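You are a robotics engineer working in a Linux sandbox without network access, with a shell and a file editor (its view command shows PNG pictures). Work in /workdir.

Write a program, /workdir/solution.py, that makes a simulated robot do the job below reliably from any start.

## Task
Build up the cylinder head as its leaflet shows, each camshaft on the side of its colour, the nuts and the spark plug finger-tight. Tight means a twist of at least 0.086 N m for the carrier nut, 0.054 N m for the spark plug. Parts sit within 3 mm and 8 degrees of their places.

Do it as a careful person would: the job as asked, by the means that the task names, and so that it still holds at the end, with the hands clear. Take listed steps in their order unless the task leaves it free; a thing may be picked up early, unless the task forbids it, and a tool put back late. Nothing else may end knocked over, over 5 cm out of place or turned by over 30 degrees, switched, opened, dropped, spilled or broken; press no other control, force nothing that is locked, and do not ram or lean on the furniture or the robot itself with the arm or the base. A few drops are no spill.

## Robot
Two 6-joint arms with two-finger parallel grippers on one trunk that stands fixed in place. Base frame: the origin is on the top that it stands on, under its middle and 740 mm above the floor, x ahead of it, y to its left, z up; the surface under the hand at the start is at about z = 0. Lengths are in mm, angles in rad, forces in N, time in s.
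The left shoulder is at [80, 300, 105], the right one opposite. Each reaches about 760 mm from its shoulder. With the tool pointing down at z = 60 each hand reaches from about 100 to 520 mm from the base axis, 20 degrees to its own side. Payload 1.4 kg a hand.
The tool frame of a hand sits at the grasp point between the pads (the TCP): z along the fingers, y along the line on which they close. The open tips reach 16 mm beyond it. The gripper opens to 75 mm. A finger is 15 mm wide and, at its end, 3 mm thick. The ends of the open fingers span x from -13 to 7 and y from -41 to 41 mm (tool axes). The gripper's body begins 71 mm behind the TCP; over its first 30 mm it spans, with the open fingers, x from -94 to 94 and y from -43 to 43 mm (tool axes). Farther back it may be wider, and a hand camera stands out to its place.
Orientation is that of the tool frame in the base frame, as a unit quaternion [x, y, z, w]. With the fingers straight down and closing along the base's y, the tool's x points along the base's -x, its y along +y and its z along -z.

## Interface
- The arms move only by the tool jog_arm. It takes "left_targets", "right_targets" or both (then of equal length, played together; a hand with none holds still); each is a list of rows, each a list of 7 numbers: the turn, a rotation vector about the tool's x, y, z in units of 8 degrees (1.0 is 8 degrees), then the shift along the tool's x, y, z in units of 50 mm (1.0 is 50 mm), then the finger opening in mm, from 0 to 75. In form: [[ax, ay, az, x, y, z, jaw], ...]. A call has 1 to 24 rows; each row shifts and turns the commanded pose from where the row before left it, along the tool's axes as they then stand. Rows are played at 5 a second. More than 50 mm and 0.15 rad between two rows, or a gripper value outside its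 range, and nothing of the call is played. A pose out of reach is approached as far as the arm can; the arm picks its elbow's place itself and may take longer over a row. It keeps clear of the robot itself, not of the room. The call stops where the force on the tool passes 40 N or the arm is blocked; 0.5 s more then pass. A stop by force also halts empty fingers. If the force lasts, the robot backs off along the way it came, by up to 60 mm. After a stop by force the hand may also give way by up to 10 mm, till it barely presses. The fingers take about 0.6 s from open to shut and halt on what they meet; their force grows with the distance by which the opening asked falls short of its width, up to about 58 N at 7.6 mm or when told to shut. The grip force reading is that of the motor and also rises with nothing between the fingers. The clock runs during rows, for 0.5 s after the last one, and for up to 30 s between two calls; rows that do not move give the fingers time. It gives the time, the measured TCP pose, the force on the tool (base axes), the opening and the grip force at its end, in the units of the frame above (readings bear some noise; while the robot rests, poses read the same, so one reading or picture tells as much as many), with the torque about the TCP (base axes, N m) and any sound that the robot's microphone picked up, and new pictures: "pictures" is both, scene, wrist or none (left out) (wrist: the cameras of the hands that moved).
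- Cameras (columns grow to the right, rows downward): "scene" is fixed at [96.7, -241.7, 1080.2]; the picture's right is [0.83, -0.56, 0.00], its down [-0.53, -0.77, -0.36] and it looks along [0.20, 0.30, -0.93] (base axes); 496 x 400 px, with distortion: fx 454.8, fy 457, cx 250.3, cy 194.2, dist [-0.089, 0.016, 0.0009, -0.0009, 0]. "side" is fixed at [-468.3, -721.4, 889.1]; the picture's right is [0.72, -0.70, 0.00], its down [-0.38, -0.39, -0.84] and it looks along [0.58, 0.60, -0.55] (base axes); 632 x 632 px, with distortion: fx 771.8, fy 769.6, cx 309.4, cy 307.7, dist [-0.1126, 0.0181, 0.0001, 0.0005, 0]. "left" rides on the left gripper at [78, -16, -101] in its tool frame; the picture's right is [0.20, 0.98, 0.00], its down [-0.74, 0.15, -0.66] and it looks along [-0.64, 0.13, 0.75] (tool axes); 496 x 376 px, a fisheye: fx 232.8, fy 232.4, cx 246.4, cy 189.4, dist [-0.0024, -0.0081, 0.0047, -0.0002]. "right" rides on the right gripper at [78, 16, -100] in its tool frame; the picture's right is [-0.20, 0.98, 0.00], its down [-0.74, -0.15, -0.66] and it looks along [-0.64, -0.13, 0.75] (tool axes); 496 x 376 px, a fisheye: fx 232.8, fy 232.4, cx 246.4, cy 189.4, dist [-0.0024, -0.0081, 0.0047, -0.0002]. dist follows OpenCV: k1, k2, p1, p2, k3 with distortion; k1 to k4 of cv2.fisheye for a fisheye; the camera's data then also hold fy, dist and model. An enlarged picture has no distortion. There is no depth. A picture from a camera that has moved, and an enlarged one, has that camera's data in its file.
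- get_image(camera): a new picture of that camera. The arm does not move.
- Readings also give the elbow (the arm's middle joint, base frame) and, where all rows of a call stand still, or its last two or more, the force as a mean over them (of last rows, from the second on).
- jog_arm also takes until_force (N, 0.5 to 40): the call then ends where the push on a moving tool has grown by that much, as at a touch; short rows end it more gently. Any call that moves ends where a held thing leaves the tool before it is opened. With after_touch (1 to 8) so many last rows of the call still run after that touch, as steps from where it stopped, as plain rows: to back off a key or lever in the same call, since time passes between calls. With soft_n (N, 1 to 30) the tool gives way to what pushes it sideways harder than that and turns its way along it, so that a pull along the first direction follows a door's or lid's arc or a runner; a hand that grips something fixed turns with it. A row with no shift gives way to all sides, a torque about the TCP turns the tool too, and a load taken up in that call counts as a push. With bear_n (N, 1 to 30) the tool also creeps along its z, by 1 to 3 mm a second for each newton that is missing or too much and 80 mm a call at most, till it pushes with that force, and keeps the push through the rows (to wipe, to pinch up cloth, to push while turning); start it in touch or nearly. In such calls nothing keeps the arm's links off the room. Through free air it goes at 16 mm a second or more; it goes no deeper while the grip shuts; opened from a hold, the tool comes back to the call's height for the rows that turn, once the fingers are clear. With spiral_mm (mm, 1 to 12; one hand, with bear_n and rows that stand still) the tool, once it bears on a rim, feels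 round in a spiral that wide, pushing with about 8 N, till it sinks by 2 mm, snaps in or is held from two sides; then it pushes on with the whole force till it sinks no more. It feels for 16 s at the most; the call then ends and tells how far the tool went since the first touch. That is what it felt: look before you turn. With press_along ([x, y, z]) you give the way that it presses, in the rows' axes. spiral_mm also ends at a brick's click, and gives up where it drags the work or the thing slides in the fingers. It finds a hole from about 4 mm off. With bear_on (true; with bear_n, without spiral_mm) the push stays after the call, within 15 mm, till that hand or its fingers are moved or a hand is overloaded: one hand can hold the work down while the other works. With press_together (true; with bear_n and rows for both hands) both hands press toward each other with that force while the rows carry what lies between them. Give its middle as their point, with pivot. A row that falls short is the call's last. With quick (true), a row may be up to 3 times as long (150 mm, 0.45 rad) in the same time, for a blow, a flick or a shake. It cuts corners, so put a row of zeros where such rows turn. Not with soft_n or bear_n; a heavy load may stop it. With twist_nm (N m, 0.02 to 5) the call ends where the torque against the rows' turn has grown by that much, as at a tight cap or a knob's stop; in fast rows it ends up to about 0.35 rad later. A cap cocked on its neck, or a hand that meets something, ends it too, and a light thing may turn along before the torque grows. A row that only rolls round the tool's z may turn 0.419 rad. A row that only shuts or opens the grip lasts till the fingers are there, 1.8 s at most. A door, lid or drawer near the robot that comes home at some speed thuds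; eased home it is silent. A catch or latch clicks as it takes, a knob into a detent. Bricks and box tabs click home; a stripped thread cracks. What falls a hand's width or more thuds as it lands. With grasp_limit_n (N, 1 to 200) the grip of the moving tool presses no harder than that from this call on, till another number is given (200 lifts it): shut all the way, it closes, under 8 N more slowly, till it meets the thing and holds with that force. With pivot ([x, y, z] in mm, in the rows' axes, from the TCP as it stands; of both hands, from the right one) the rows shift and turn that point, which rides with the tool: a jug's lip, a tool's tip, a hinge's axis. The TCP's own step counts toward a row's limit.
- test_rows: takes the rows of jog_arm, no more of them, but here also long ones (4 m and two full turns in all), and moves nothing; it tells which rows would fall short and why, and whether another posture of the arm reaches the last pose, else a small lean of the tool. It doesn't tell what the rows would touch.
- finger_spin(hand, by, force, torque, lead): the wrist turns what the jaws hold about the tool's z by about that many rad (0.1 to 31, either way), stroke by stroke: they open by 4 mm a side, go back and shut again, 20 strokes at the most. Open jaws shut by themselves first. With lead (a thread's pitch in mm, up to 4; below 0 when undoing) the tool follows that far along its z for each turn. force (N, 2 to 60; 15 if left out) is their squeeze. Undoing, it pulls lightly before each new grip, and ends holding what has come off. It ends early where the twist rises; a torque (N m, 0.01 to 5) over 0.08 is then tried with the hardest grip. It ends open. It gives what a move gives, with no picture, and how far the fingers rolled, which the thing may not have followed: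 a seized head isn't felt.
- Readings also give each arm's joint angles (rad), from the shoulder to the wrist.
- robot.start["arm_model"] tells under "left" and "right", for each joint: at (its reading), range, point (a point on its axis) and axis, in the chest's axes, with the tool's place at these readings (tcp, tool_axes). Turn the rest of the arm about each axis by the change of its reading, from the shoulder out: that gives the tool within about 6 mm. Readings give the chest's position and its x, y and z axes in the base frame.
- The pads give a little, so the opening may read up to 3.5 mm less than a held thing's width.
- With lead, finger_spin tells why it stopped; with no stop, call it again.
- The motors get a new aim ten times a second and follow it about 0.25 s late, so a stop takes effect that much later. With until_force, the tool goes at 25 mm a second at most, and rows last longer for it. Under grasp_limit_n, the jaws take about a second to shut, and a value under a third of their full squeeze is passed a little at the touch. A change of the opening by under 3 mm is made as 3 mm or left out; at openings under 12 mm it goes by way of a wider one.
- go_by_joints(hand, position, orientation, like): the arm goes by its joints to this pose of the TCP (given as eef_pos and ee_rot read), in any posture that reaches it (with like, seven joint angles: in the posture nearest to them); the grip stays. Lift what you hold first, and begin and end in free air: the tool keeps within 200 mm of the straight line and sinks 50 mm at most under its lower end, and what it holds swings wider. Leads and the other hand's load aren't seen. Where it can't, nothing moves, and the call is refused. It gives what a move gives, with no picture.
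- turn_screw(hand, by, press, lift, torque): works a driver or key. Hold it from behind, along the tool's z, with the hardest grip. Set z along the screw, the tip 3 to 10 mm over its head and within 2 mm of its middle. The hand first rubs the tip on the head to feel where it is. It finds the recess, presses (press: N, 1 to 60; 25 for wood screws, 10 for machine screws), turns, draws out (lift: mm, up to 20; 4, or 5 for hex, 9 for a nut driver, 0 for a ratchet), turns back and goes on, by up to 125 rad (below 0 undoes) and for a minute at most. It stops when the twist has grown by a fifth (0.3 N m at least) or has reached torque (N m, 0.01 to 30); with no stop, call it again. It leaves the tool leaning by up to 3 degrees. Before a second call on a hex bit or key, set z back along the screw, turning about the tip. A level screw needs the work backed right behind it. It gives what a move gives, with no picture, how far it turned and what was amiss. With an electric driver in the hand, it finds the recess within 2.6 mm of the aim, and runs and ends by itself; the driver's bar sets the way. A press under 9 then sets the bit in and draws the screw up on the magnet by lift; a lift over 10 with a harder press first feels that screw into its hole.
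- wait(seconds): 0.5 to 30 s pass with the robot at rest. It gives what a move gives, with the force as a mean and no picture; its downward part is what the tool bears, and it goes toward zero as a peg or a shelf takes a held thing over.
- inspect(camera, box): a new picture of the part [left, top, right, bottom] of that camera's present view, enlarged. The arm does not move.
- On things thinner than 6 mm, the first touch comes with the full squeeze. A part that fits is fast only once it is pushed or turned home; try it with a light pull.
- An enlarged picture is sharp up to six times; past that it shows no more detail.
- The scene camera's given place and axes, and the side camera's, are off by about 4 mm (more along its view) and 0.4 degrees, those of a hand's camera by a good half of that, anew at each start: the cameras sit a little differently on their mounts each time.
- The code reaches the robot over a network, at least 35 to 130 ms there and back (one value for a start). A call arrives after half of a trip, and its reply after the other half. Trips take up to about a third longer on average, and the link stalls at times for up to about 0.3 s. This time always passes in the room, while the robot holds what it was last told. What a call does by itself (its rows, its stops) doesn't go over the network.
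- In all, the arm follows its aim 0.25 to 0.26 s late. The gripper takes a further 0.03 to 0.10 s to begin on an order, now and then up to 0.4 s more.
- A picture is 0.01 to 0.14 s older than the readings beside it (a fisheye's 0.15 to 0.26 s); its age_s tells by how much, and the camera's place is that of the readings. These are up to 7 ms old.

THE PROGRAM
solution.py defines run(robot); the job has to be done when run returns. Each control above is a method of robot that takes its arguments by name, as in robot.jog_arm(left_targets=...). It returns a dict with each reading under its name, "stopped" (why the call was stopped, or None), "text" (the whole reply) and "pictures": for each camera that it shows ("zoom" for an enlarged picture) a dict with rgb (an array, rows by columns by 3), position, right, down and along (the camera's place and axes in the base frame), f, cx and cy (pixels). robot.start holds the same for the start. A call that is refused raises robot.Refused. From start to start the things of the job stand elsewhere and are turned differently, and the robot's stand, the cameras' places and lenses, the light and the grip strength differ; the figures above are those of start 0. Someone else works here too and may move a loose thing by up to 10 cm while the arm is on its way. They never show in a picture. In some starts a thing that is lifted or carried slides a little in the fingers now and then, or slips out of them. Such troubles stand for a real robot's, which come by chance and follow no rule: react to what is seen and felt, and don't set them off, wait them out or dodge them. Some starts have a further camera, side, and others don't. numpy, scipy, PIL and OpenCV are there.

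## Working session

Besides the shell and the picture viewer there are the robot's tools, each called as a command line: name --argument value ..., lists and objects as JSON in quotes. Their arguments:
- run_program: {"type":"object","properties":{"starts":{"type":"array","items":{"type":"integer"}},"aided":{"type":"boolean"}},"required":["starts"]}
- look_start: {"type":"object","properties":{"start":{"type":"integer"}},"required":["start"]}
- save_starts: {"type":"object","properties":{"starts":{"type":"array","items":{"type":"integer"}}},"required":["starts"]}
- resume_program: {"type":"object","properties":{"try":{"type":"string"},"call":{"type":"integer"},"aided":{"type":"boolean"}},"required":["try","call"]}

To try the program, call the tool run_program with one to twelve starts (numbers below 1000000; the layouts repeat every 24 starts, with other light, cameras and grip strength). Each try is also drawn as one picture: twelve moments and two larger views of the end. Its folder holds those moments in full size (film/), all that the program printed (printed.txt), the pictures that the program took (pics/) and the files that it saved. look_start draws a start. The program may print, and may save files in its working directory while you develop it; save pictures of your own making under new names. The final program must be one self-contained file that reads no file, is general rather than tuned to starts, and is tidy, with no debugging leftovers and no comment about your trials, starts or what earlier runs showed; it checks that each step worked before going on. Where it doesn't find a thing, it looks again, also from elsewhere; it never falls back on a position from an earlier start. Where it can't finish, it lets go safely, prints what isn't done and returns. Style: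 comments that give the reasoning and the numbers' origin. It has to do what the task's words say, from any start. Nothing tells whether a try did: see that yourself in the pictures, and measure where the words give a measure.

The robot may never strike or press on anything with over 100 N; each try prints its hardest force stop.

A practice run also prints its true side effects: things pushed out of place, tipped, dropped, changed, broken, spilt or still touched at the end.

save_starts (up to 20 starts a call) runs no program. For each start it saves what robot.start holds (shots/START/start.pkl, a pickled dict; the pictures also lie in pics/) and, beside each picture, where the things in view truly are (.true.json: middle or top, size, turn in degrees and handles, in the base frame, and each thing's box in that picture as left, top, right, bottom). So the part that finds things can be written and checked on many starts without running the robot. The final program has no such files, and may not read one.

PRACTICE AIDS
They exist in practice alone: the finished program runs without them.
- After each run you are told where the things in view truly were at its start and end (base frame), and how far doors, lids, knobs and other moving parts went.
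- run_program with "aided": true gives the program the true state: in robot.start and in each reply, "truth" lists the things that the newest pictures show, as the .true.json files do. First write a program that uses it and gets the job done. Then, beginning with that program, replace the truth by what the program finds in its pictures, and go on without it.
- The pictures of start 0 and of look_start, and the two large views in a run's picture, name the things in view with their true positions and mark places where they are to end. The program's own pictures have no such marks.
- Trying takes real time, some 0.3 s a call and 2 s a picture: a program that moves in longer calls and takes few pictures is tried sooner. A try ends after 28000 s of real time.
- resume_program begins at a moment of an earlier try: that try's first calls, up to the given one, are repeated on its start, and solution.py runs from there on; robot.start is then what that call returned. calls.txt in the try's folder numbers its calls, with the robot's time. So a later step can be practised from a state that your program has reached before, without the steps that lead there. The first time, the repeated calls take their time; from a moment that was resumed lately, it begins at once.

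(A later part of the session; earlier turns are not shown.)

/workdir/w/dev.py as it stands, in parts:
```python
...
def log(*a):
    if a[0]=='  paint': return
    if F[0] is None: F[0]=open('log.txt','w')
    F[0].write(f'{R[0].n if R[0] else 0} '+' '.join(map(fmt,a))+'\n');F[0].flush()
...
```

run_program --starts '[1,3,6,10,12,13,19,22]' --aided true

```text
start 1: the program ran to its end; ended at 1499 s after 1081 calls; force stops 0; side effects: none; picture: runs/034_start1/film.png
truly, at the start (base frame, mm): blue inlet camshaft middle [439.0, 273.0, 34.0], turned -92.0 degrees; red exhaust camshaft middle [355.0, 276.0, 34.0], turned -92.0 degrees; bucket tappet middle [511.0, 327.0, 11.0], turned 85.0 degrees; bucket tappet middle [388.0, 384.0, 11.0], turned -6.0 degrees; bucket tappet middle [158.0, 44.0, 11.0], turned -123.0 degrees; bucket tappet middle [232.0, 30.0, 11.0], turned 144.0 degrees; dowel pin middle [503.0, -171.0, 12.0], turned -22.0 degrees; cam carrier middle [352.0, -60.0, 9.0], turned -104.0 degrees; dowel pin middle [209.0, 75.0, 12.0], turned -25.0 degrees; cam carrier middle [578.0, -214.0, 9.0], turned -100.0 degrees; carrier nut middle [120.0, -155.0, 6.0], turned -93.0 degrees; carrier nut middle [321.0, -202.0, 6.0], turned 37.0 degrees; carrier nut middle [494.0, 11.0, 6.0], turned 157.0 degrees; carrier nut middle [175.0, 250.0, 6.0], turned -19.0 degrees; spark plug middle [484.0, -130.0, 48.0], turned -91.0 degrees; large golden gear middle [377.0, -285.0, 19.0], turned -90.0 degrees
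truly, at the end (base frame, mm): blue inlet camshaft middle [402.0, 89.0, 98.0], turned -90.0 degrees; red exhaust camshaft middle [327.0, 89.0, 98.0], turned -90.0 degrees; bucket tappet middle [327.0, 61.0, 73.0], turned 10.0 degrees; bucket tappet middle [327.0, 99.0, 73.0], turned -84.0 degrees; bucket tappet middle [403.0, 99.0, 73.0], turned -138.0 degrees; bucket tappet middle [403.0, 60.0, 73.0], turned 8.0 degrees; dowel pin middle [365.0, 132.0, 99.0], turned -7.0 degrees; cam carrier middle [365.0, 29.0, 107.0], turned -90.0 degrees; dowel pin middle [365.0, 28.0, 99.0], turned 65.0 degrees; cam carrier middle [206.0, 0.0, 9.0], turned 0.0 degrees; carrier nut middle [120.0, -155.0, 6.0], turned -93.0 degrees; carrier nut middle [321.0, -202.0, 6.0], turned 37.0 degrees; carrier nut middle [494.0, 11.0, 6.0], turned 157.0 degrees; carrier nut middle [175.0, 250.0, 6.0], turned -19.0 degrees; spark plug middle [365.0, 80.0, 99.0], turned -16.0 degrees; pin stand middle [485.0, -92.0, 12.0], turned -91.0 degrees
END FAIL the carrier could not be fitted 10 calls 1081 real 1001 cpu 188

start 3: the program ran to its end; ended at 828 s after 488 calls; force stops 0; side effects: ch inlet is still touched; picture: runs/034_start3/film.png
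truly, at the start (base frame, mm): blue inlet camshaft middle [503.0, 256.0, 34.0], turned -93.0 degrees; red exhaust camshaft middle [420.0, 260.0, 34.0], turned -93.0 degrees; bucket tappet middle [203.0, 308.0, 11.0], turned -31.0 degrees; bucket tappet middle [163.0, 31.0, 11.0], turned -132.0 degrees; bucket tappet middle [124.0, 155.0, 11.0], turned 88.0 degrees; bucket tappet middle [245.0, 180.0, 11.0], turned 91.0 degrees; dowel pin middle [354.0, -58.0, 12.0], turned -30.0 degrees; cam carrier middle [241.0, 29.0, 9.0], turned 25.0 degrees; dowel pin middle [379.0, -183.0, 12.0], turned 134.0 degrees; cam carrier middle [352.0, -124.0, 9.0], turned 72.0 degrees; carrier nut middle [218.0, -120.0, 6.0], turned 82.0 degrees; carrier nut middle [409.0, -41.0, 6.0], turned 83.0 degrees; carrier nut middle [117.0, -109.0, 6.0], turned 81.0 degrees; carrier nut middle [248.0, -170.0, 6.0], turned 20.0 degrees; spark plug middle [477.0, -133.0, 48.0], turned -110.0 degrees; large golden gear middle [377.0, -285.0, 19.0], turned -90.0 degrees
truly, at the end (base frame, mm): blue inlet camshaft middle [498.0, 256.0, 58.0], turned -93.0 degrees; red exhaust camshaft middle [420.0, 260.0, 34.0], turned -93.0 degrees; bucket tappet middle [327.0, 99.0, 73.0], turned -122.0 degrees; bucket tappet middle [403.0, 99.0, 73.0], turned -147.0 degrees; bucket tappet middle [327.0, 61.0, 73.0], turned 73.0 degrees; bucket tappet middle [403.0, 61.0, 73.0], turned 106.0 degrees; dowel pin middle [365.0, 28.0, 99.0], turned 14.0 degrees; cam carrier middle [241.0, 29.0, 9.0], turned 25.0 degrees; dowel pin middle [365.0, 132.0, 99.0], turned 150.0 degrees; cam carrier middle [352.0, -124.0, 9.0], turned 72.0 degrees; carrier nut middle [218.0, -120.0, 6.0], turned 82.0 degrees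; carrier nut middle [409.0, -41.0, 6.0], turned 83.0 degrees; carrier nut middle [117.0, -109.0, 6.0], turned 81.0 degrees; carrier nut middle [248.0, -170.0, 6.0], turned 20.0 degrees; spark plug middle [365.0, 80.0, 99.0], turned -30.0 degrees; camshaft rest middle [461.0, 250.0, 16.0], turned -93.0 degrees
END FAIL e "/workdir/w/sol.py", line 2255, in deliver
    return self.set_down(station)
           ~~~~~~~~~~~~~^^^^^^^^^
  File "/workdir/w/sol.py", line 2237, in set_down
    self.examine(rack, 14)
    ~~~~~~~~~~~~^^^^^^^^^^
  File "/workdir/w/sol.py", line 2114, in examine
    log("   part", support, part.middle - apply(before, kind.middle), to_step(inv(before) @ part.pose)[3:] / DEG, true(kind, part.pose))  # DEV
                                                                                                                  ~~~~^^^^^^^^^^^^^^^^^
  File "/workdir/w/dev.py", line 42, in true
    name,mid=NAMES[kind.name];head=J[0].world.head
             ~~~~~^^^^^^^^^^^
KeyError: 'camshaft rest'
 7 calls 488 real 535 cpu 84

start 6: the program ran to its end; ended at 1132 s after 618 calls; force stops 0; side effects: ch inlet is still touched; picture: runs/034_start6/film.png
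truly, at the start (base frame, mm): blue inlet camshaft middle [433.0, 279.0, 34.0], turned -91.0 degrees; red exhaust camshaft middle [235.0, 288.0, 18.0], turned 104.0 degrees; bucket tappet middle [502.0, 213.0, 11.0], turned 17.0 degrees; bucket tappet middle [499.0, 155.0, 11.0], turned 86.0 degrees; bucket tappet middle [289.0, 336.0, 11.0], turned -21.0 degrees; bucket tappet middle [287.0, 237.0, 11.0], turned 110.0 degrees; dowel pin middle [252.0, -210.0, 12.0], turned 133.0 degrees; cam carrier middle [192.0, 114.0, 9.0], turned -121.0 degrees; dowel pin middle [342.0, -134.0, 12.0], turned -127.0 degrees; cam carrier middle [279.0, -94.0, 9.0], turned 11.0 degrees; carrier nut middle [347.0, -41.0, 6.0], turned 18.0 degrees; carrier nut middle [136.0, -95.0, 6.0], turned 103.0 degrees; carrier nut middle [495.0, 45.0, 6.0], turned 97.0 degrees; carrier nut middle [453.0, -64.0, 6.0], turned -127.0 degrees; spark plug middle [513.0, -126.0, 48.0], turned -87.0 degrees; large golden gear middle [377.0, -285.0, 19.0], turned -90.0 degrees
truly, at the end (base frame, mm): blue inlet camshaft middle [345.0, 283.0, 67.0], turned -91.0 degrees; red exhaust camshaft middle [235.0, 288.0, 18.0], turned 104.0 degrees; bucket tappet middle [403.0, 99.0, 73.0], turned -42.0 degrees; bucket tappet middle [403.0, 61.0, 73.0], turned 26.0 degrees; bucket tappet middle [327.0, 99.0, 73.0], turned -85.0 degrees; bucket tappet middle [327.0, 61.0, 73.0], turned 155.0 degrees; cam carrier middle [192.0, 114.0, 9.0], turned -121.0 degrees; dowel pin middle [365.0, 28.0, 99.0], turned -97.0 degrees; cam carrier middle [279.0, -94.0, 9.0], turned 11.0 degrees; carrier nut middle [347.0, -41.0, 6.0], turned 18.0 degrees; carrier nut middle [136.0, -95.0, 6.0], turned 103.0 degrees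; carrier nut middle [495.0, 45.0, 6.0], turned 97.0 degrees; carrier nut middle [453.0, -64.0, 6.0], turned -127.0 degrees; spark plug middle [365.0, 80.0, 99.0], turned -30.0 degrees; camshaft rest middle [391.0, 272.0, 16.0], turned -91.0 degrees; cover nut middle [440.0, 640.0, 18.0], turned -90.0 degrees
END FAIL e "/workdir/w/sol.py", line 2255, in deliver
    return self.set_down(station)
           ~~~~~~~~~~~~~^^^^^^^^^
  File "/workdir/w/sol.py", line 2237, in set_down
    self.examine(rack, 14)
    ~~~~~~~~~~~~^^^^^^^^^^
  File "/workdir/w/sol.py", line 2114, in examine
    log("   part", support, part.middle - apply(before, kind.middle), to_step(inv(before) @ part.pose)[3:] / DEG, true(kind, part.pose))  # DEV
                                                                                                                  ~~~~^^^^^^^^^^^^^^^^^
  File "/workdir/w/dev.py", line 42, in true
    name,mid=NAMES[kind.name];head=J[0].world.head
             ~~~~~^^^^^^^^^^^
KeyError: 'camshaft rest'
 7 calls 618 real 718 cpu 121

start 10: the program ran to its end; ended at 1259 s after 636 calls; force stops 0; side effects: none; picture: runs/034_start10/film.png
truly, at the start (base frame, mm): blue inlet camshaft middle [466.0, 593.0, 34.0], turned -83.0 degrees; red exhaust camshaft middle [238.0, 290.0, 18.0], turned 94.0 degrees; bucket tappet middle [287.0, 535.0, 11.0], turned -47.0 degrees; bucket tappet middle [264.0, 592.0, 11.0], turned -84.0 degrees; bucket tappet middle [218.0, 656.0, 11.0], turned -81.0 degrees; bucket tappet middle [201.0, 451.0, 11.0], turned 170.0 degrees; dowel pin middle [381.0, 155.0, 12.0], turned 125.0 degrees; cam carrier middle [114.0, 456.0, 9.0], turned 34.0 degrees; dowel pin middle [416.0, 127.0, 12.0], turned 113.0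 degrees; cam carrier middle [172.0, 169.0, 9.0], turned -7.0 degrees; carrier nut middle [514.0, 382.0, 6.0], turned -135.0 degrees; carrier nut middle [488.0, 459.0, 6.0], turned -153.0 degrees; carrier nut middle [294.0, 163.0, 6.0], turned -38.0 degrees; carrier nut middle [442.0, 180.0, 6.0], turned -39.0 degrees; spark plug middle [490.0, 202.0, 48.0], turned -91.0 degrees; gearbox mainshaft middle [365.0, -200.0, 104.0], turned -90.0 degrees
truly, at the end (base frame, mm): blue inlet camshaft middle [403.0, 388.0, 98.0], turned -90.0 degrees; red exhaust camshaft middle [238.0, 290.0, 18.0], turned 94.0 degrees; bucket tappet middle [403.0, 360.0, 73.0], turned -2.0 degrees; bucket tappet middle [327.0, 361.0, 73.0], turned -113.0 degrees; bucket tappet middle [327.0, 399.0, 73.0], turned -82.0 degrees; bucket tappet middle [403.0, 399.0, 73.0], turned 50.0 degrees; dowel pin middle [365.0, 328.0, 99.0], turned 156.0 degrees; cam carrier middle [114.0, 456.0, 9.0], turned 34.0 degrees; dowel pin middle [365.0, 432.0, 99.0], turned 113.0 degrees; cam carrier middle [172.0, 169.0, 9.0], turned -7.0 degrees; carrier nut middle [514.0, 382.0, 6.0], turned -135.0 degrees; carrier nut middle [488.0, 459.0, 6.0], turned -153.0 degrees; carrier nut middle [294.0, 163.0, 6.0], turned -38.0 degrees; carrier nut middle [442.0, 180.0, 6.0], turned -39.0 degrees; spark plug middle [365.0, 380.0, 99.0], turned 0.0 degrees; pin stand middle [491.0, 240.0, 12.0], turned -91.0 degrees
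END FAIL the camshaft could not be fitted 8 calls 636 real 967 cpu 326

start 12: the program ran to its end; ended at 945 s after 538 calls; force stops 0; side effects: ch inlet is still touched; picture: runs/034_start12/film.png
truly, at the start (base frame, mm): blue inlet camshaft middle [483.0, 610.0, 34.0], turned -91.0 degrees; red exhaust camshaft middle [399.0, 611.0, 34.0], turned -91.0 degrees; bucket tappet middle [125.0, 532.0, 11.0], turned 146.0 degrees; bucket tappet middle [502.0, 411.0, 11.0], turned 85.0 degrees; bucket tappet middle [83.0, 592.0, 11.0], turned -175.0 degrees; bucket tappet middle [132.0, 329.0, 11.0], turned -2.0 degrees; dowel pin middle [270.0, 177.0, 12.0], turned 102.0 degrees; cam carrier middle [345.0, 244.0, 9.0], turned -80.0 degrees; dowel pin middle [486.0, 308.0, 12.0], turned -15.0 degrees; cam carrier middle [211.0, 435.0, 9.0], turned -178.0 degrees; carrier nut middle [230.0, 295.0, 6.0], turned 154.0 degrees; carrier nut middle [453.0, 229.0, 6.0], turned 103.0 degrees; carrier nut middle [206.0, 245.0, 6.0], turned 41.0 degrees; carrier nut middle [521.0, 306.0, 6.0], turned -176.0 degrees; spark plug middle [429.0, 108.0, 48.0], turned -95.0 degrees; gearbox mainshaft middle [365.0, -200.0, 104.0], turned -90.0 degrees
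truly, at the end (base frame, mm): blue inlet camshaft middle [480.0, 582.0, 51.0], turned -99.0 degrees; red exhaust camshaft middle [399.0, 612.0, 34.0], turned -90.0 degrees; bucket tappet middle [327.0, 361.0, 73.0], turned 130.0 degrees; bucket tappet middle [403.0, 361.0, 73.0], turned 160.0 degrees; bucket tappet middle [327.0, 399.0, 73.0], turned 140.0 degrees; bucket tappet middle [403.0, 399.0, 73.0], turned -47.0 degrees; dowel pin middle [365.0, 432.0, 99.0], turned 132.0 degrees; cam carrier middle [345.0, 244.0, 9.0], turned -80.0 degrees; dowel pin middle [365.0, 328.0, 99.0], turned -15.0 degrees; cam carrier middle [211.0, 435.0, 9.0], turned -178.0 degrees; carrier nut middle [230.0, 295.0, 6.0], turned 154.0 degrees; carrier nut middle [453.0, 229.0, 6.0], turned 103.0 degrees; carrier nut middle [206.0, 245.0, 6.0], turned 41.0 degrees; carrier nut middle [521.0, 306.0, 6.0], turned -176.0 degrees; spark plug middle [365.0, 380.0, 99.0], turned 2.0 degrees; camshaft rest middle [441.0, 604.0, 16.0], turned -90.0 degrees
END FAIL e "/workdir/w/sol.py", line 2255, in deliver
    return self.set_down(station)
           ~~~~~~~~~~~~~^^^^^^^^^
  File "/workdir/w/sol.py", line 2237, in set_down
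    self.examine(rack, 14)
    ~~~~~~~~~~~~^^^^^^^^^^
  File "/workdir/w/sol.py", line 2114, in examine
    log("   part", support, part.middle - apply(before, kind.middle), to_step(inv(before) @ part.pose)[3:] / DEG, true(kind, part.pose))  # DEV
                                                                                                                  ~~~~^^^^^^^^^^^^^^^^^
  File "/workdir/w/dev.py", line 42, in true
    name,mid=NAMES[kind.name];head=J[0].world.head
             ~~~~~^^^^^^^^^^^
KeyError: 'camshaft rest'
 7 calls 538 real 624 cpu 112

start 13: the program ran to its end; ended at 1035 s after 602 calls; force stops 0; side effects: ch inlet is still touched; picture: runs/034_start13/film.png
truly, at the start (base frame, mm): blue inlet camshaft middle [464.0, 295.0, 34.0], turned -101.0 degrees; red exhaust camshaft middle [223.0, 330.0, 18.0], turned 102.0 degrees; bucket tappet middle [528.0, 168.0, 11.0], turned -43.0 degrees; bucket tappet middle [254.0, 253.0, 11.0], turned 73.0 degrees; bucket tappet middle [240.0, 157.0, 11.0], turned 52.0 degrees; bucket tappet middle [258.0, 38.0, 11.0], turned 101.0 degrees; dowel pin middle [478.0, 193.0, 12.0], turned 120.0 degrees; cam carrier middle [215.0, 17.0, 9.0], turned 2.0 degrees; dowel pin middle [377.0, 185.0, 12.0], turned 150.0 degrees; cam carrier middle [267.0, -124.0, 9.0], turned 118.0 degrees; carrier nut middle [520.0, 1.0, 6.0], turned 147.0 degrees; carrier nut middle [297.0, 215.0, 6.0], turned -35.0 degrees; carrier nut middle [510.0, 73.0, 6.0], turned -112.0 degrees; carrier nut middle [192.0, 219.0, 6.0], turned -53.0 degrees; spark plug middle [391.0, -181.0, 48.0], turned -97.0 degrees; large golden gear middle [377.0, -285.0, 19.0], turned -90.0 degrees
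truly, at the end (base frame, mm): blue inlet camshaft middle [384.0, 298.0, 68.0], turned 80.0 degrees; red exhaust camshaft middle [222.0, 330.0, 18.0], turned 102.0 degrees; bucket tappet middle [403.0, 99.0, 73.0], turned -103.0 degrees; bucket tappet middle [327.0, 99.0, 73.0], turned 90.0 degrees; bucket tappet middle [327.0, 61.0, 73.0], turned 97.0 degrees; bucket tappet middle [403.0, 61.0, 73.0], turned -19.0 degrees; dowel pin middle [365.0, 132.0, 99.0], turned 106.0 degrees; cam carrier middle [215.0, 17.0, 9.0], turned 2.0 degrees; dowel pin middle [365.0, 28.0, 99.0], turned -120.0 degrees; cam carrier middle [267.0, -124.0, 9.0], turned 118.0 degrees; carrier nut middle [520.0, 1.0, 6.0], turned 147.0 degrees; carrier nut middle [297.0, 215.0, 6.0], turned -35.0 degrees; carrier nut middle [510.0, 73.0, 6.0], turned -112.0 degrees; carrier nut middle [192.0, 219.0, 6.0], turned -53.0 degrees; spark plug middle [365.0, 80.0, 99.0], turned -14.0 degrees; camshaft rest middle [421.0, 295.0, 16.0], turned -101.0 degrees
END FAIL e "/workdir/w/sol.py", line 2255, in deliver
    return self.set_down(station)
           ~~~~~~~~~~~~~^^^^^^^^^
  File "/workdir/w/sol.py", line 2237, in set_down
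    self.examine(rack, 14)
    ~~~~~~~~~~~~^^^^^^^^^^
  File "/workdir/w/sol.py", line 2114, in examine
    log("   part", support, part.middle - apply(before, kind.middle), to_step(inv(before) @ part.pose)[3:] / DEG, true(kind, part.pose))  # DEV
                                                                                                                  ~~~~^^^^^^^^^^^^^^^^^
  File "/workdir/w/dev.py", line 42, in true
    name,mid=NAMES[kind.name];head=J[0].world.head
             ~~~~~^^^^^^^^^^^
KeyError: 'camshaft rest'
 7 calls 602 real 693 cpu 102

start 19: the program ran to its end; ended at 915 s after 524 calls; force stops 0; side effects: ch inlet is still touched; picture: runs/034_start19/film.png
truly, at the start (base frame, mm): blue inlet camshaft middle [501.0, 315.0, 34.0], turned -100.0 degrees; red exhaust camshaft middle [418.0, 329.0, 34.0], turned -100.0 degrees; bucket tappet middle [296.0, 349.0, 11.0], turned 22.0 degrees; bucket tappet middle [297.0, 277.0, 11.0], turned -111.0 degrees; bucket tappet middle [143.0, 234.0, 11.0], turned 122.0 degrees; bucket tappet middle [514.0, 155.0, 11.0], turned 176.0 degrees; dowel pin middle [226.0, 218.0, 12.0], turned 6.0 degrees; cam carrier middle [241.0, 23.0, 9.0], turned 61.0 degrees; dowel pin middle [596.0, -104.0, 12.0], turned -17.0 degrees; cam carrier middle [316.0, -72.0, 9.0], turned -115.0 degrees; carrier nut middle [410.0, -26.0, 6.0], turned 134.0 degrees; carrier nut middle [202.0, 182.0, 6.0], turned 24.0 degrees; carrier nut middle [438.0, -122.0, 6.0], turned -73.0 degrees; carrier nut middle [485.0, 80.0, 6.0], turned 117.0 degrees; spark plug middle [511.0, -59.0, 48.0], turned -90.0 degrees; double sliding gear middle [370.0, -330.0, 29.0], turned -90.0 degrees
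truly, at the end (base frame, mm): blue inlet camshaft middle [499.0, 303.0, 64.0], turned 81.0 degrees; red exhaust camshaft middle [418.0, 329.0, 34.0], turned -100.0 degrees; bucket tappet middle [327.0, 149.0, 73.0], turned -38.0 degrees; bucket tappet middle [403.0, 149.0, 73.0], turned 175.0 degrees; bucket tappet middle [327.0, 110.0, 73.0], turned -178.0 degrees; bucket tappet middle [403.0, 111.0, 73.0], turned -168.0 degrees; dowel pin middle [365.0, 78.0, 99.0], turned 112.0 degrees; cam carrier middle [241.0, 23.0, 9.0], turned 61.0 degrees; dowel pin middle [365.0, 182.0, 99.0], turned -2.0 degrees; cam carrier middle [316.0, -72.0, 9.0], turned -115.0 degrees; carrier nut middle [410.0, -26.0, 6.0], turned 134.0 degrees; carrier nut middle [202.0, 182.0, 6.0], turned 24.0 degrees; carrier nut middle [438.0, -122.0, 6.0], turned -73.0 degrees; carrier nut middle [485.0, 80.0, 6.0], turned 117.0 degrees; spark plug middle [365.0, 130.0, 99.0], turned -30.0 degrees; camshaft rest middle [458.0, 314.0, 16.0], turned -100.0 degrees
END FAIL e "/workdir/w/sol.py", line 2255, in deliver
    return self.set_down(station)
           ~~~~~~~~~~~~~^^^^^^^^^
  File "/workdir/w/sol.py", line 2237, in set_down
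    self.examine(rack, 14)
    ~~~~~~~~~~~~^^^^^^^^^^
  File "/workdir/w/sol.py", line 2114, in examine
    log("   part", support, part.middle - apply(before, kind.middle), to_step(inv(before) @ part.pose)[3:] / DEG, true(kind, part.pose))  # DEV
                                                                                                                  ~~~~^^^^^^^^^^^^^^^^^
  File "/workdir/w/dev.py", line 42, in true
    name,mid=NAMES[kind.name];head=J[0].world.head
             ~~~~~^^^^^^^^^^^
KeyError: 'camshaft rest'
 7 calls 524 real 611 cpu 106

start 22: the program ran to its end; ended at 1384 s after 684 calls; force stops 0; side effects: none; picture: runs/034_start22/film.png
truly, at the start (base frame, mm): blue inlet camshaft middle [222.0, 107.0, 23.0], turned 2.0 degrees; red exhaust camshaft middle [428.0, 309.0, 34.0], turned -86.0 degrees; bucket tappet middle [503.0, 94.0, 11.0], turned 148.0 degrees; bucket tappet middle [246.0, 201.0, 11.0], turned 28.0 degrees; bucket tappet middle [197.0, 317.0, 11.0], turned -35.0 degrees; bucket tappet middle [139.0, 7.0, 11.0], turned 49.0 degrees; dowel pin middle [417.0, -140.0, 12.0], turned -156.0 degrees; cam carrier middle [354.0, -56.0, 9.0], turned -99.0 degrees; dowel pin middle [515.0, 15.0, 12.0], turned -34.0 degrees; cam carrier middle [279.0, -129.0, 9.0], turned 75.0 degrees; carrier nut middle [243.0, -25.0, 6.0], turned -154.0 degrees; carrier nut middle [168.0, -99.0, 6.0], turned 97.0 degrees; carrier nut middle [256.0, -187.0, 6.0], turned -99.0 degrees; carrier nut middle [130.0, 194.0, 6.0], turned 24.0 degrees; spark plug middle [483.0, -118.0, 48.0], turned -107.0 degrees; large golden gear middle [377.0, -285.0, 19.0], turned -90.0 degrees
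truly, at the end (base frame, mm): blue inlet camshaft middle [403.0, 89.0, 98.0], turned -90.0 degrees; red exhaust camshaft middle [428.0, 309.0, 34.0], turned -86.0 degrees; bucket tappet middle [403.0, 62.0, 73.0], turned 149.0 degrees; bucket tappet middle [403.0, 99.0, 73.0], turned -48.0 degrees; bucket tappet middle [327.0, 99.0, 73.0], turned -125.0 degrees; bucket tappet middle [327.0, 61.0, 73.0], turned 65.0 degrees; dowel pin middle [365.0, 132.0, 99.0], turned -156.0 degrees; cam carrier middle [354.0, -56.0, 9.0], turned -99.0 degrees; dowel pin middle [365.0, 28.0, 99.0], turned 53.0 degrees; cam carrier middle [279.0, -129.0, 9.0], turned 75.0 degrees; carrier nut middle [243.0, -25.0, 6.0], turned -154.0 degrees; carrier nut middle [168.0, -99.0, 6.0], turned 97.0 degrees; carrier nut middle [256.0, -187.0, 6.0], turned -99.0 degrees; carrier nut middle [130.0, 194.0, 6.0], turned 24.0 degrees; spark plug middle [365.0, 80.0, 99.0], turned -46.0 degrees; cylinder head leaflet middle [670.0, 58.0, 133.0], turned -90.0 degrees
END FAIL no camshaft is to be found 7 calls 684 real 1027 cpu 342
```

```bash
cd /workdir/w; sed -i "s/    name,mid=NAMES\[kind.name\];/    if kind.name not in NAMES: return ''\n    name,mid=NAMES[kind.name];/" dev.py; cat > summ.sh <<'EOF'
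#!/bin/bash
# brief account of runs: calls at each step, troubles
for d in "$@"; do echo -n "$(basename $d): "; awk '/SURVEY/{$1="";printf "%s; ",substr($0,1,80)} /STEP/{printf "%s@%s ",$3,$1} /TROUBLE|STOPPED|TEXT|REFUSED|cal failed/{n=$1;$1="";$2="";if($0!=p)printf "[%s%s] ",n,substr($0,1,44);else printf "+";p=$0} /deliver \[/{printf "(relay) "} /FINAL|END/{$1="";printf "%s",substr($0,1,90)} END{print ""}' $d/log.txt; done
EOF
chmod +x summ.sh; ./summ.sh ../runs/034_*
```

```text
034_start1:  SURVEY 1 err [-2. -4.] max 1 [' rest 0.82', 'stand 0.68'] missed []; 0@62 [105  the fingers did not close on the tappet as] 1@106 2@138 3@198 4@235 [266  the spark plug did not go in] 5@382 6@410 7@457 8@510 [542  the camshaft did not go in] 9@563 10@599 (relay) (relay) (relay) (relay) (relay) (relay) (relay) (relay) (relay) (relay) (relay) (relay) (relay) (relay) (relay)  FINAL {'blue inlet camshaft': (6,), 'red exhaust camshaft': (3,)} END FAIL the carrier could not be fitted
034_start10:  SURVEY 10 err [-11. -13.] max 6 [' rest 0.64', 'stand 0.65'] missed [('mshaft',; 0@79 1@113 2@147 3@185 4@222 5@357 6@381 7@416 8@601 [602  the left arm has no clear way] +++++++++++++++++++++++++++++ FINAL {'blue inlet camshaft': (4,)} END FAIL the camshaft could not be fitted
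034_start12:  SURVEY 12 err [-3. -3.] max 2 [' rest 0.73', 'stand 0.72'] missed []; 0@37 1@75 (relay) 2@144 3@173 4@212 5@374 6@409 7@445 (relay)  FINAL {'blue inlet camshaft': (7,)} END FAIL e "/workdir/w/sol.py", line 2255, in deliver
034_start13:  SURVEY 13 err [-3. 3.] max 2 [' rest 0.72', 'stand 0.74'] missed []; 0@59 1@103 2@141 3@183 [229  the tappet did not go in] ++++(relay) 4@395 5@525 6@554 7@589 (relay)  FINAL {} END FAIL e "/workdir/w/sol.py", line 2255, in deliver
034_start19:  SURVEY 19 err [-1. 8.] max 2 [' rest 0.76', 'stand 0.71'] missed []; 0@67 1@102 2@149 3@190 4@225 5@372 6@403 [471  the dowel did not go in] 7@492 [505  the fingers landed on something by the cam] (relay)  FINAL {} END FAIL e "/workdir/w/sol.py", line 2255, in deliver
034_start22:  SURVEY 22 err [-7. -1.] max 2 [' rest 0.79', 'stand 0.93'] missed []; 0@62 1@90 2@124 3@156 4@195 5@366 6@403 7@435 [439  the camshaft is not where it was] [485  the camshaft did not go in] [500  the camshaft is not where it was]  FINAL {'blue inlet camshaft': (2,)} END FAIL no camshaft is to be found
034_start3:  SURVEY 3 err [4. 2.] max 2 [' rest 0.74', 'stand 0.71'] missed []; 0@62 1@104 2@141 3@174 4@208 5@385 6@423 7@469 (relay)  FINAL {} END FAIL e "/workdir/w/sol.py", line 2255, in deliver
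034_start6:  SURVEY 6 err [ 5. -1.] max 6 [' rest 0.73', 'stand 0.66'] missed []; 0@86 [93  the fingers landed on something by the tap] 1@153 +2@202 3@252 4@310 5@457 6@533 7@581 [594  stopped in row 7 (left hand): the held thi] [594  the left arm was stopped: stopped in row 7] (relay)  FINAL {} END FAIL e "/workdir/w/sol.py", line 2255, in deliver
```

```bash
cd /workdir/runs; cat > ../w/lg.sh <<'EOF'
#!/bin/bash
# lg.sh run from to [exclude regex]
awk -v a=$2 -v b=$3 '$1>=a && $1<=b' /workdir/runs/$1/log.txt | grep -v -E "${4:-loose|resid|  head|SNAP|best|turn }" | sed -E 's/ +/ /g' | cut -c1-${W:-150}
EOF
chmod +x ../w/lg.sh; X="loose|resid|  head|SNAP|best|turn "; for r in "034_start3 469 490" "034_start6 581 620" "034_start19 492 530" "034_start13 589 610"; do echo == $r; ../w/lg.sh $r; done
```

```text
== 034_start3 469 490
469 part 0.81 [1.34 0.83 -0.04] [0.17 -0.11 -0. ] | T [0. 52. 99.] off [-1.2 0.5 0.2] tilt 0/0
469 confirm dowel [0.27 0.27 0.54] 0.29
469 STEP 7 camshaft
469 fetch camshaft [507. 260. 34.] left grasp 168 1.89 15.88
472 part 0.49 [-2.29 -1.65 -3.32] [-0.24 1.18 -0.64] | T [138. 176. 34.] off [1.3 0.7 3.6] tilt 0/1
474 part 0.47 [0.32 -0.62 -0.22] [0.66 -0.83 0.66] | T [138. 176. 34.] off [1. 1.4 3.8] tilt 0/1
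483 grasp [0.17 0.7 -0.48] gap 27.30 58.70
484 load [0. -16.8 -13.77 -4.09 0. 0. ]
485 held 0.47 0.27 27.30 [-0.6 0.2 -1.66 0.33 0.47 0.75] | T [132. 177. 49.] off [1.3 0.1 1.8] tilt 2/3
485 deliver [507. 251. 34.] 2.17 0.00 -11.99
488 FINAL {}
488 END FAIL e "/workdir/w/sol.py", line 2255, in deliver
== 034_start6 581 620
581 part 0.83 [-0.21 -0.67 0.4 ] [0.36 0.16 -0. ] | T [0. 52. 99.] off [-0.2 0.7 -0.1] tilt 0/0
581 confirm dowel [-0.16 -0.17 0.51] 0.22
581 STEP 7 camshaft
581 fetch camshaft [437. 282. 34.] left grasp 181 1.55 4.26
584 part 0.65 [-3.42 -4.25 -2.89] [-0.01 0.6 -0.37] | T [68. 199. 34.] off [2.9 1.8 3.3] tilt 0/1
589 part 0.63 [0.26 -0.35 0.25] [-0. -0.3 0.17] | T [68. 199. 34.] off [2.6 2.2 3. ] tilt 0/0
593 grasp [0.29 0.21 -0.74] gap 27.30 56.00
594 STOPPED stopped in row 7 (left hand): the held thing left the tool; the commanded pose is now the measured one
594 TROUBLE the left arm was stopped: stopped in row 7 (left hand): the held thing left the tool; the commanded pose is now the measured one
601 look left [449. 301. 11.] 56.41
601 found camshaft blue [435. 283. 26.] 0.47 0.96
601 fetch camshaft [437. 282. 34.] left grasp 181 1.56 4.31
604 part 0.62 [-3.35 -4.81 -2.96] [0.05 18.39 -0.55] | T [68. 200. 34.] off [2.8 3.4 3.3] tilt 17/18
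604 fetch camshaft [434. 277. 31.] left grasp 156 1.34 13.46
607 part 0.64 [1.09 2.63 1.28] [0.08 -1.52 0.21] | T [68. 200. 34.] off [1.7 0.8 2.1] tilt 17/17
609 part 0.60 [-0.14 0.32 0.57] [0.13 0.19 0.16] | T [68. 200. 34.] off [1.8 0.5 1.5] tilt 17/17
613 grasp [0.18 0.18 -0.87] gap 27.30 56.20
614 load [0. -20.72 -23.01 0.58 0. 0. ]
615 held 0.55 0.45 27.30 [-0.06 0.23 -0.16 -0.46 0.3 0.53] | T [60. 198. 46.] off [2.7 -0.8 0.6] tilt 20/20
615 deliver [353. 274. 34.] 1.26 0.00 -0.01
618 FINAL {}
618 END FAIL e "/workdir/w/sol.py", line 2255, in deliver
== 034_start19 492 530
492 part 0.83 [2.31 0.05 0.34] [-0.37 -0.31 0. ] | T [0. 52. 99.] off [-1.3 -0.4 0.2] tilt 0/1
492 confirm dowel [0.18 -0.11 0.28] 0.49
492 STEP 7 camshaft
492 fetch camshaft [499. 325. 34.] left grasp 168 1.98 16.64
500 part 0.53 [-0.84 -1.54 -1.34] [0.32 2.64 -0.46] | T [136. 185. 34.] off [0.2 -0.4 1.9] tilt 0/3
503 part 0.57 [0.42 -0.97 -0.66] [0.53 -0.65 0.48] | T [136. 185. 34.] off [-0.2 0.6 2.5] tilt 0/2
505 TROUBLE the fingers landed on something by the camshaft
506 fetch camshaft [499. 323. 32.] left grasp 168 1.98 16.64
509 part 0.53 [-0.61 2.52 1.26] [0.4 -0.05 0.1 ] | T [136. 185. 34.] off [0.4 -2. 1.3] tilt 0/2
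512 part 0.51 [0.72 -1.89 -1.34] [-1.05 0.92 -0.34] | T [136. 185. 34.] off [-0.3 -0.1 2.6] tilt 0/3
518 grasp [-0.05 0.52 0.03] gap 27.60 53.70
519 load [0. -16.32 -13.19 -20.53 0. 0. ]
520 held 0.56 0.31 27.60 [-0.52 0.11 -0.78 -0.9 -0.15 -0.34] | T [126. 184. 49.] off [0.2 0.6 2. ] tilt 3/5
520 deliver [498. 316. 34.] 1.76 0.00 24.00
524 FINAL {}
524 END FAIL e "/workdir/w/sol.py", line 2255, in deliver
== 034_start13 589 610
589 part 0.93 [-0.84 0.06 0.26] [-0.15 -0.38 0. ] | T [0. 52. 99.] off [-0.3 0.6 -0.2] tilt 0/1
589 confirm dowel [-0.01 -0.25 0.85] 0.88
589 STEP 7 camshaft
589 fetch camshaft [461. 299. 34.] left grasp 168 1.62 13.86
592 part 0.46 [-0.45 -1.73 -2.05] [-0.42 1.3 -0.1 ] | T [99. 215. 34.] off [0.6 1.5 1.8] tilt 0/1
594 part 0.46 [0.22 0.26 -0.64] [0.25 -0.49 0.28] | T [99. 215. 34.] off [0.4 1.2 2.4] tilt 0/1
596 grasp [-0.05 0.81 -0.57] gap 27.50 59.40
597 load [0. -18.16 -16.16 -14.8 0. 0. ]
598 held 0.47 0.33 27.50 [-0.17 0.15 -0.81 -0.91 -0.04 0.63] | T [89. 216. 49.] off [0.7 1.4 2.3] tilt 3/3
598 deliver [377. 306. 34.] 1.00 0.00 12.01
602 FINAL {}
602 END FAIL e "/workdir/w/sol.py", line 2255, in deliver
```

```bash
cd /workdir/runs; echo == 12; ../w/lg.sh 034_start12 445 540; echo == 22;  ../w/lg.sh 034_start22 435 510
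```

```text
== 12
445 part 0.91 [-0.55 0.32 0.26] [-0.14 0.37 0. ] | T [0. 52. 99.] off [0.2 -0.5 0.1] tilt 0/0
445 confirm dowel [-0.15 0.46 -0.15] 0.27
445 STEP 7 camshaft
445 fetch camshaft [479. 608. 34.] left grasp 191 3.57 8.04
449 part 0.69 [0.86 0.43 1.77] [0.14 -0.19 0.01] | T [118. 230. 34.] off [-0.2 -0.7 -2. ] tilt 0/0
455 part 0.69 [0.36 0.07 0.79] [0.1 -0.16 -0.08] | T [118. 230. 34.] off [-0.6 -0.7 -2.7] tilt 0/0
465 grasp [0.38 0.24 -0.56] gap 27.40 49.80
466 load [0. -17.84 -1.44 -1.96 0. 0. ]
467 held 0.24 0.17 27.40 [3.32 0.03 8.31 0.76 0.28 -0.6 ] | T [115. 230. 47.] off [-0.6 -0.3 2.4] tilt 11/1
467 deliver seat 2.54 0.00 -0.03
471 held 0.20 0.14 27.40 [0.23 0.35 -0.2 -0.08 -0.11 0.66] | T [30. 6. 123.] off [-0.2 -0.3 -6.6] tilt 14/2
479 aim [0.35 0.29 0.15] [-0.72 -0.07 0.04]
480 dip 4.00 [-0.36 -0.88 7.92] | T [37. 9. 103.] off [-0.7 0.9 -3. ] tilt 6/1
481 z 0.50 [-0.53 -0.34 8.43] [5.3, -1.7, 1.4] | T [37. 9. 103.] off [-0.5 0.4 -3.5] tilt 7/1
482 z -3.00 [-0.42 -0.61 1.57] [0.7, -2.2, 0.4] | T [38. 9. 99.] off [0.4 0.6 -0.6] tilt 6/1
482 unload [-0.67 -12.15 -5.62 -10.05 -24.5 -2.9 ] [-3.49 1.95 -2.44 -1.76 0.57 -2.24]
483 TRUE blue [402.0, 389.0, 98.0] 8
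484 risen [-1.83 1.42 40.22]
486 part 0.71 [-0.03 0.91 -1.19] [-0.43 -7.71 0.18] | T [37. 9. 98.] off [-0.6 -0.3 -0.5] tilt 8/8
486 confirm camshaft [-0.42 0.3 0.45] 8.29
486 fetch camshaft [400. 387. 98.] left grasp 191 7.75 12.15
490 part 0.72 [-0.15 0.34 -0.15] [0.09 0.26 -0.04] | T [37. 9. 98.] off [-0.4 -0.6 -0.3] tilt 8/8
492 part 0.72 [0.19 -0.53 0.49] [-0. -0.07 0.05] | T [37. 9. 98.] off [-0.6 -0.1 -0.8] tilt 8/8
494 grasp [-0.73 0.35 -0.05] gap 27.40 49.70
495 load [0. 0. 0. 0. 0. 0.]
496 held 0.28 0.13 27.40 [3.51 -0.44 8.16 1.35 0.12 -0.92] | T [36. 9. 106.] off [-2.4 -0.7 3.4] tilt 12/12
496 deliver seat 2.49 0.00 -0.03
498 held 0.28 0.15 27.40 [3.43 -0.61 8.06 1.08 0.22 -0.92] | T [36. 9. 106.] off [-1.6 -0.4 3.8] tilt 12/12
502 aim [-0.69 -0.82 -0. ] [-0.46 -0.07 0.16]
513 aim [-0.43 -0.31 -0.33] [-0.37 -0.15 0.17]
517 aim [-0.24 -0.22 -0.38] [-0.34 -0.25 0.3 ]
518 dip 4.00 [-0.23 1.52 7.03] | T [38. 9. 102.] off [0.2 -1.5 -3. ] tilt 6/1
519 z 0.50 [0.48 -0.6 1.57] [3.7, 1.0, 1.4] | T [38. 8. 98.] off [-0.5 -0.4 -1.6] tilt 4/0
520 z -3.00 [0.48 -0.2 1.13] [1.6, -2.0, 6.3] | T [38. 8. 98.] off [-0.5 -0.8 -1.1] tilt 4/0
520 unload [1.34 -0.84 -3.2 4. 9.09 -3.07] [-0.8 -0.5 1.92 1.95 -0.5 1.55]
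521 TRUE blue [403.0, 388.0, 98.0] 6
522 risen [-0.95 -0.76 38.86]
524 part 0.70 [-0.26 -0.73 -0.41] [-0.15 5.94 -0.31] | T [38. 8. 98.] off [-0.2 -0.1 -0.7] tilt 6/6
524 confirm camshaft [0.17 -0.93 0.75] 5.67
524 fetch camshaft [400. 386. 99.] left grasp 179 5.34 23.74
528 part 0.66 [-0.08 0.31 -0.11] [0.09 0.36 0.1 ] | T [38. 8. 98.] off [-0.2 -0.4 -0.6] tilt 6/6
531 part 0.68 [0.67 -0.77 0.69] [-0.05 -0.14 -0.08] | T [38. 8. 98.] off [-0.8 0.4 -1.3] tilt 6/6
532 TRUE blue [403.0, 388.0, 98.0] 7
533 grasp [0.54 0.5 -0.41] gap 27.20 50.10
534 load [0. 0. 0. 0. 0. 0.]
535 held 0.32 0.14 27.40 [3.75 -0.59 8.9 5.21 0.34 -2.2 ] | T [37. 10. 107.] off [-2.2 0.5 3.9] tilt 11/3
535 deliver [479. 599. 34.] 2.79 0.00 -12.00
538 FINAL {'blue inlet camshaft': (7,)}
538 END FAIL e "/workdir/w/sol.py", line 2255, in deliver
== 22
435 part 0.82 [-0.38 0.24 0.1 ] [-0.01 0.2 0. ] | T [0. 52. 99.] off [-0.6 0.5 -0.1] tilt 0/0
435 confirm dowel [0.05 -0.01 0.52] 0.34
435 STEP 7 camshaft
436 fetch camshaft [213. 107. 17.] left grasp 182 0.88 3.64
439 part 0.35 [5.75 -1.59 3.27] [-1.25 -160.09 3.39] | T [-143. 27. 23.] off [-4. 1. 3.3] tilt 2/160
439 TROUBLE the camshaft is not where it was
443 look left [198. 99. 11.] 55.62
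443 found camshaft blue [217. 108. 20.] 0.39 0.95
444 fetch camshaft [217. 108. 20.] left grasp 182 1.81 4.57
447 part 0.46 [-0.73 -3.13 3.04] [1.26 2.67 1.17] | T [-143. 27. 23.] off [-0.8 1.4 0.5] tilt 2/5
449 part 0.48 [-0.54 0.2 -0.63] [-1.54 -2.93 0.07] | T [-143. 27. 23.] off [-0.3 1.2 1.1] tilt 2/3
455 grasp [0.44 0.82 -0.06] gap 27.40 55.10
456 load [0. -10.06 -18.82 -5.85 0. 0. ]
457 held 0.52 0.31 27.40 [-0.03 -0.16 -1.25 1.05 0.22 -0.24] | T [-148. 34. 43.] off [-0.7 0.9 0.5] tilt 4/4
457 deliver seat 2.29 0.00 0.19
462 held 0.57 0.54 27.40 [0.06 0.02 -0.13 -0.11 -0.14 0.02] | T [41. 17. 131.] off [0.3 0.5 0.1] tilt 1/1
467 aim [0.44 0.71 -0.13] [0.35 -0.43 0.12]
478 aim [0.34 -0.3 0.82] [-0.13 -0.1 0.32]
479 dip 4.00 [-0.26 0.66 4.52] | T [38. 10. 103.] off [0.2 0.3 0.4] tilt 1/1
480 z 0.50 [0.02 0.91 4.33] [5.6, -1.2, 1.5] | T [38. 10. 103.] off [-0. 0.1 0.7] tilt 1/0
481 z -3.00 [-0.46 -0.1 3.35] [4.0, -1.3, 4.7] | T [38. 10. 102.] off [0.4 1.1 0.6] tilt 3/0
482 z -6.50 [0.22 0.11 3.61] [2.8, -1.0, 5.6] | T [38. 10. 102.] off [-0.2 0.9 0.5] tilt 3/1
483 z -10.00 [-0.05 -0.4 3.95] [2.6, 1.6, 7.8] | T [38. 10. 102.] off [0.1 1.4 0.2] tilt 3/1
484 held 0.66 0.19 27.40 [0.39 -0.21 -0.82 -0.12 4.26 0.2 ] | T [38. 10. 102.] off [0.3 0.7 0.5] tilt 3/3
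485 TROUBLE the camshaft did not go in
485 deliver seat 2.75 0.00 0.19
487 held 0.63 0.64 27.40 [-0.03 -0.04 0.07 0.23 0.04 0.01] | T [38. 12. 110.] off [0.8 0.6 0.8] tilt 1/2
493 aim [-0.23 -0.1 -0.92] [-0.05 -0.12 0.12]
494 dip 4.00 [-0.44 -0.79 4.44] | T [38. 9. 103.] off [0.4 0.8 0.5] tilt 1/1
495 z 0.50 [-0.51 -0.86 0.14] [5.1, -1.8, -2.0] | T [38. 9. 99.] off [0.5 0.9 0.9] tilt 1/1
496 z -3.00 [-0.84 -1.62 0.18] [0.3, -1.7, 1.6] | T [38. 9. 99.] off [0.8 1.6 0.9] tilt 0/1
496 unload [-5.89 -17.79 -16.59 -11.17 21.67 -2.42] [3.08 7.47 2.17 2.93 -0.06 1.66]
497 TRUE blue [403.0, 89.0, 98.0] 2
498 risen [0.32 1.14 35.89]
500 part 0.37 [1.11 1.59 0.11] [0.45 1.25 -0.03] | T [38. 9. 98.] off [-0.3 0. -0.3] tilt 2/2
500 TROUBLE the camshaft is not where it was
504 look left [504. 79. 11.] 31.38
507 look left [292. 192. 11.] 17.19
510 look left [338. -55. 11.] 16.18
```

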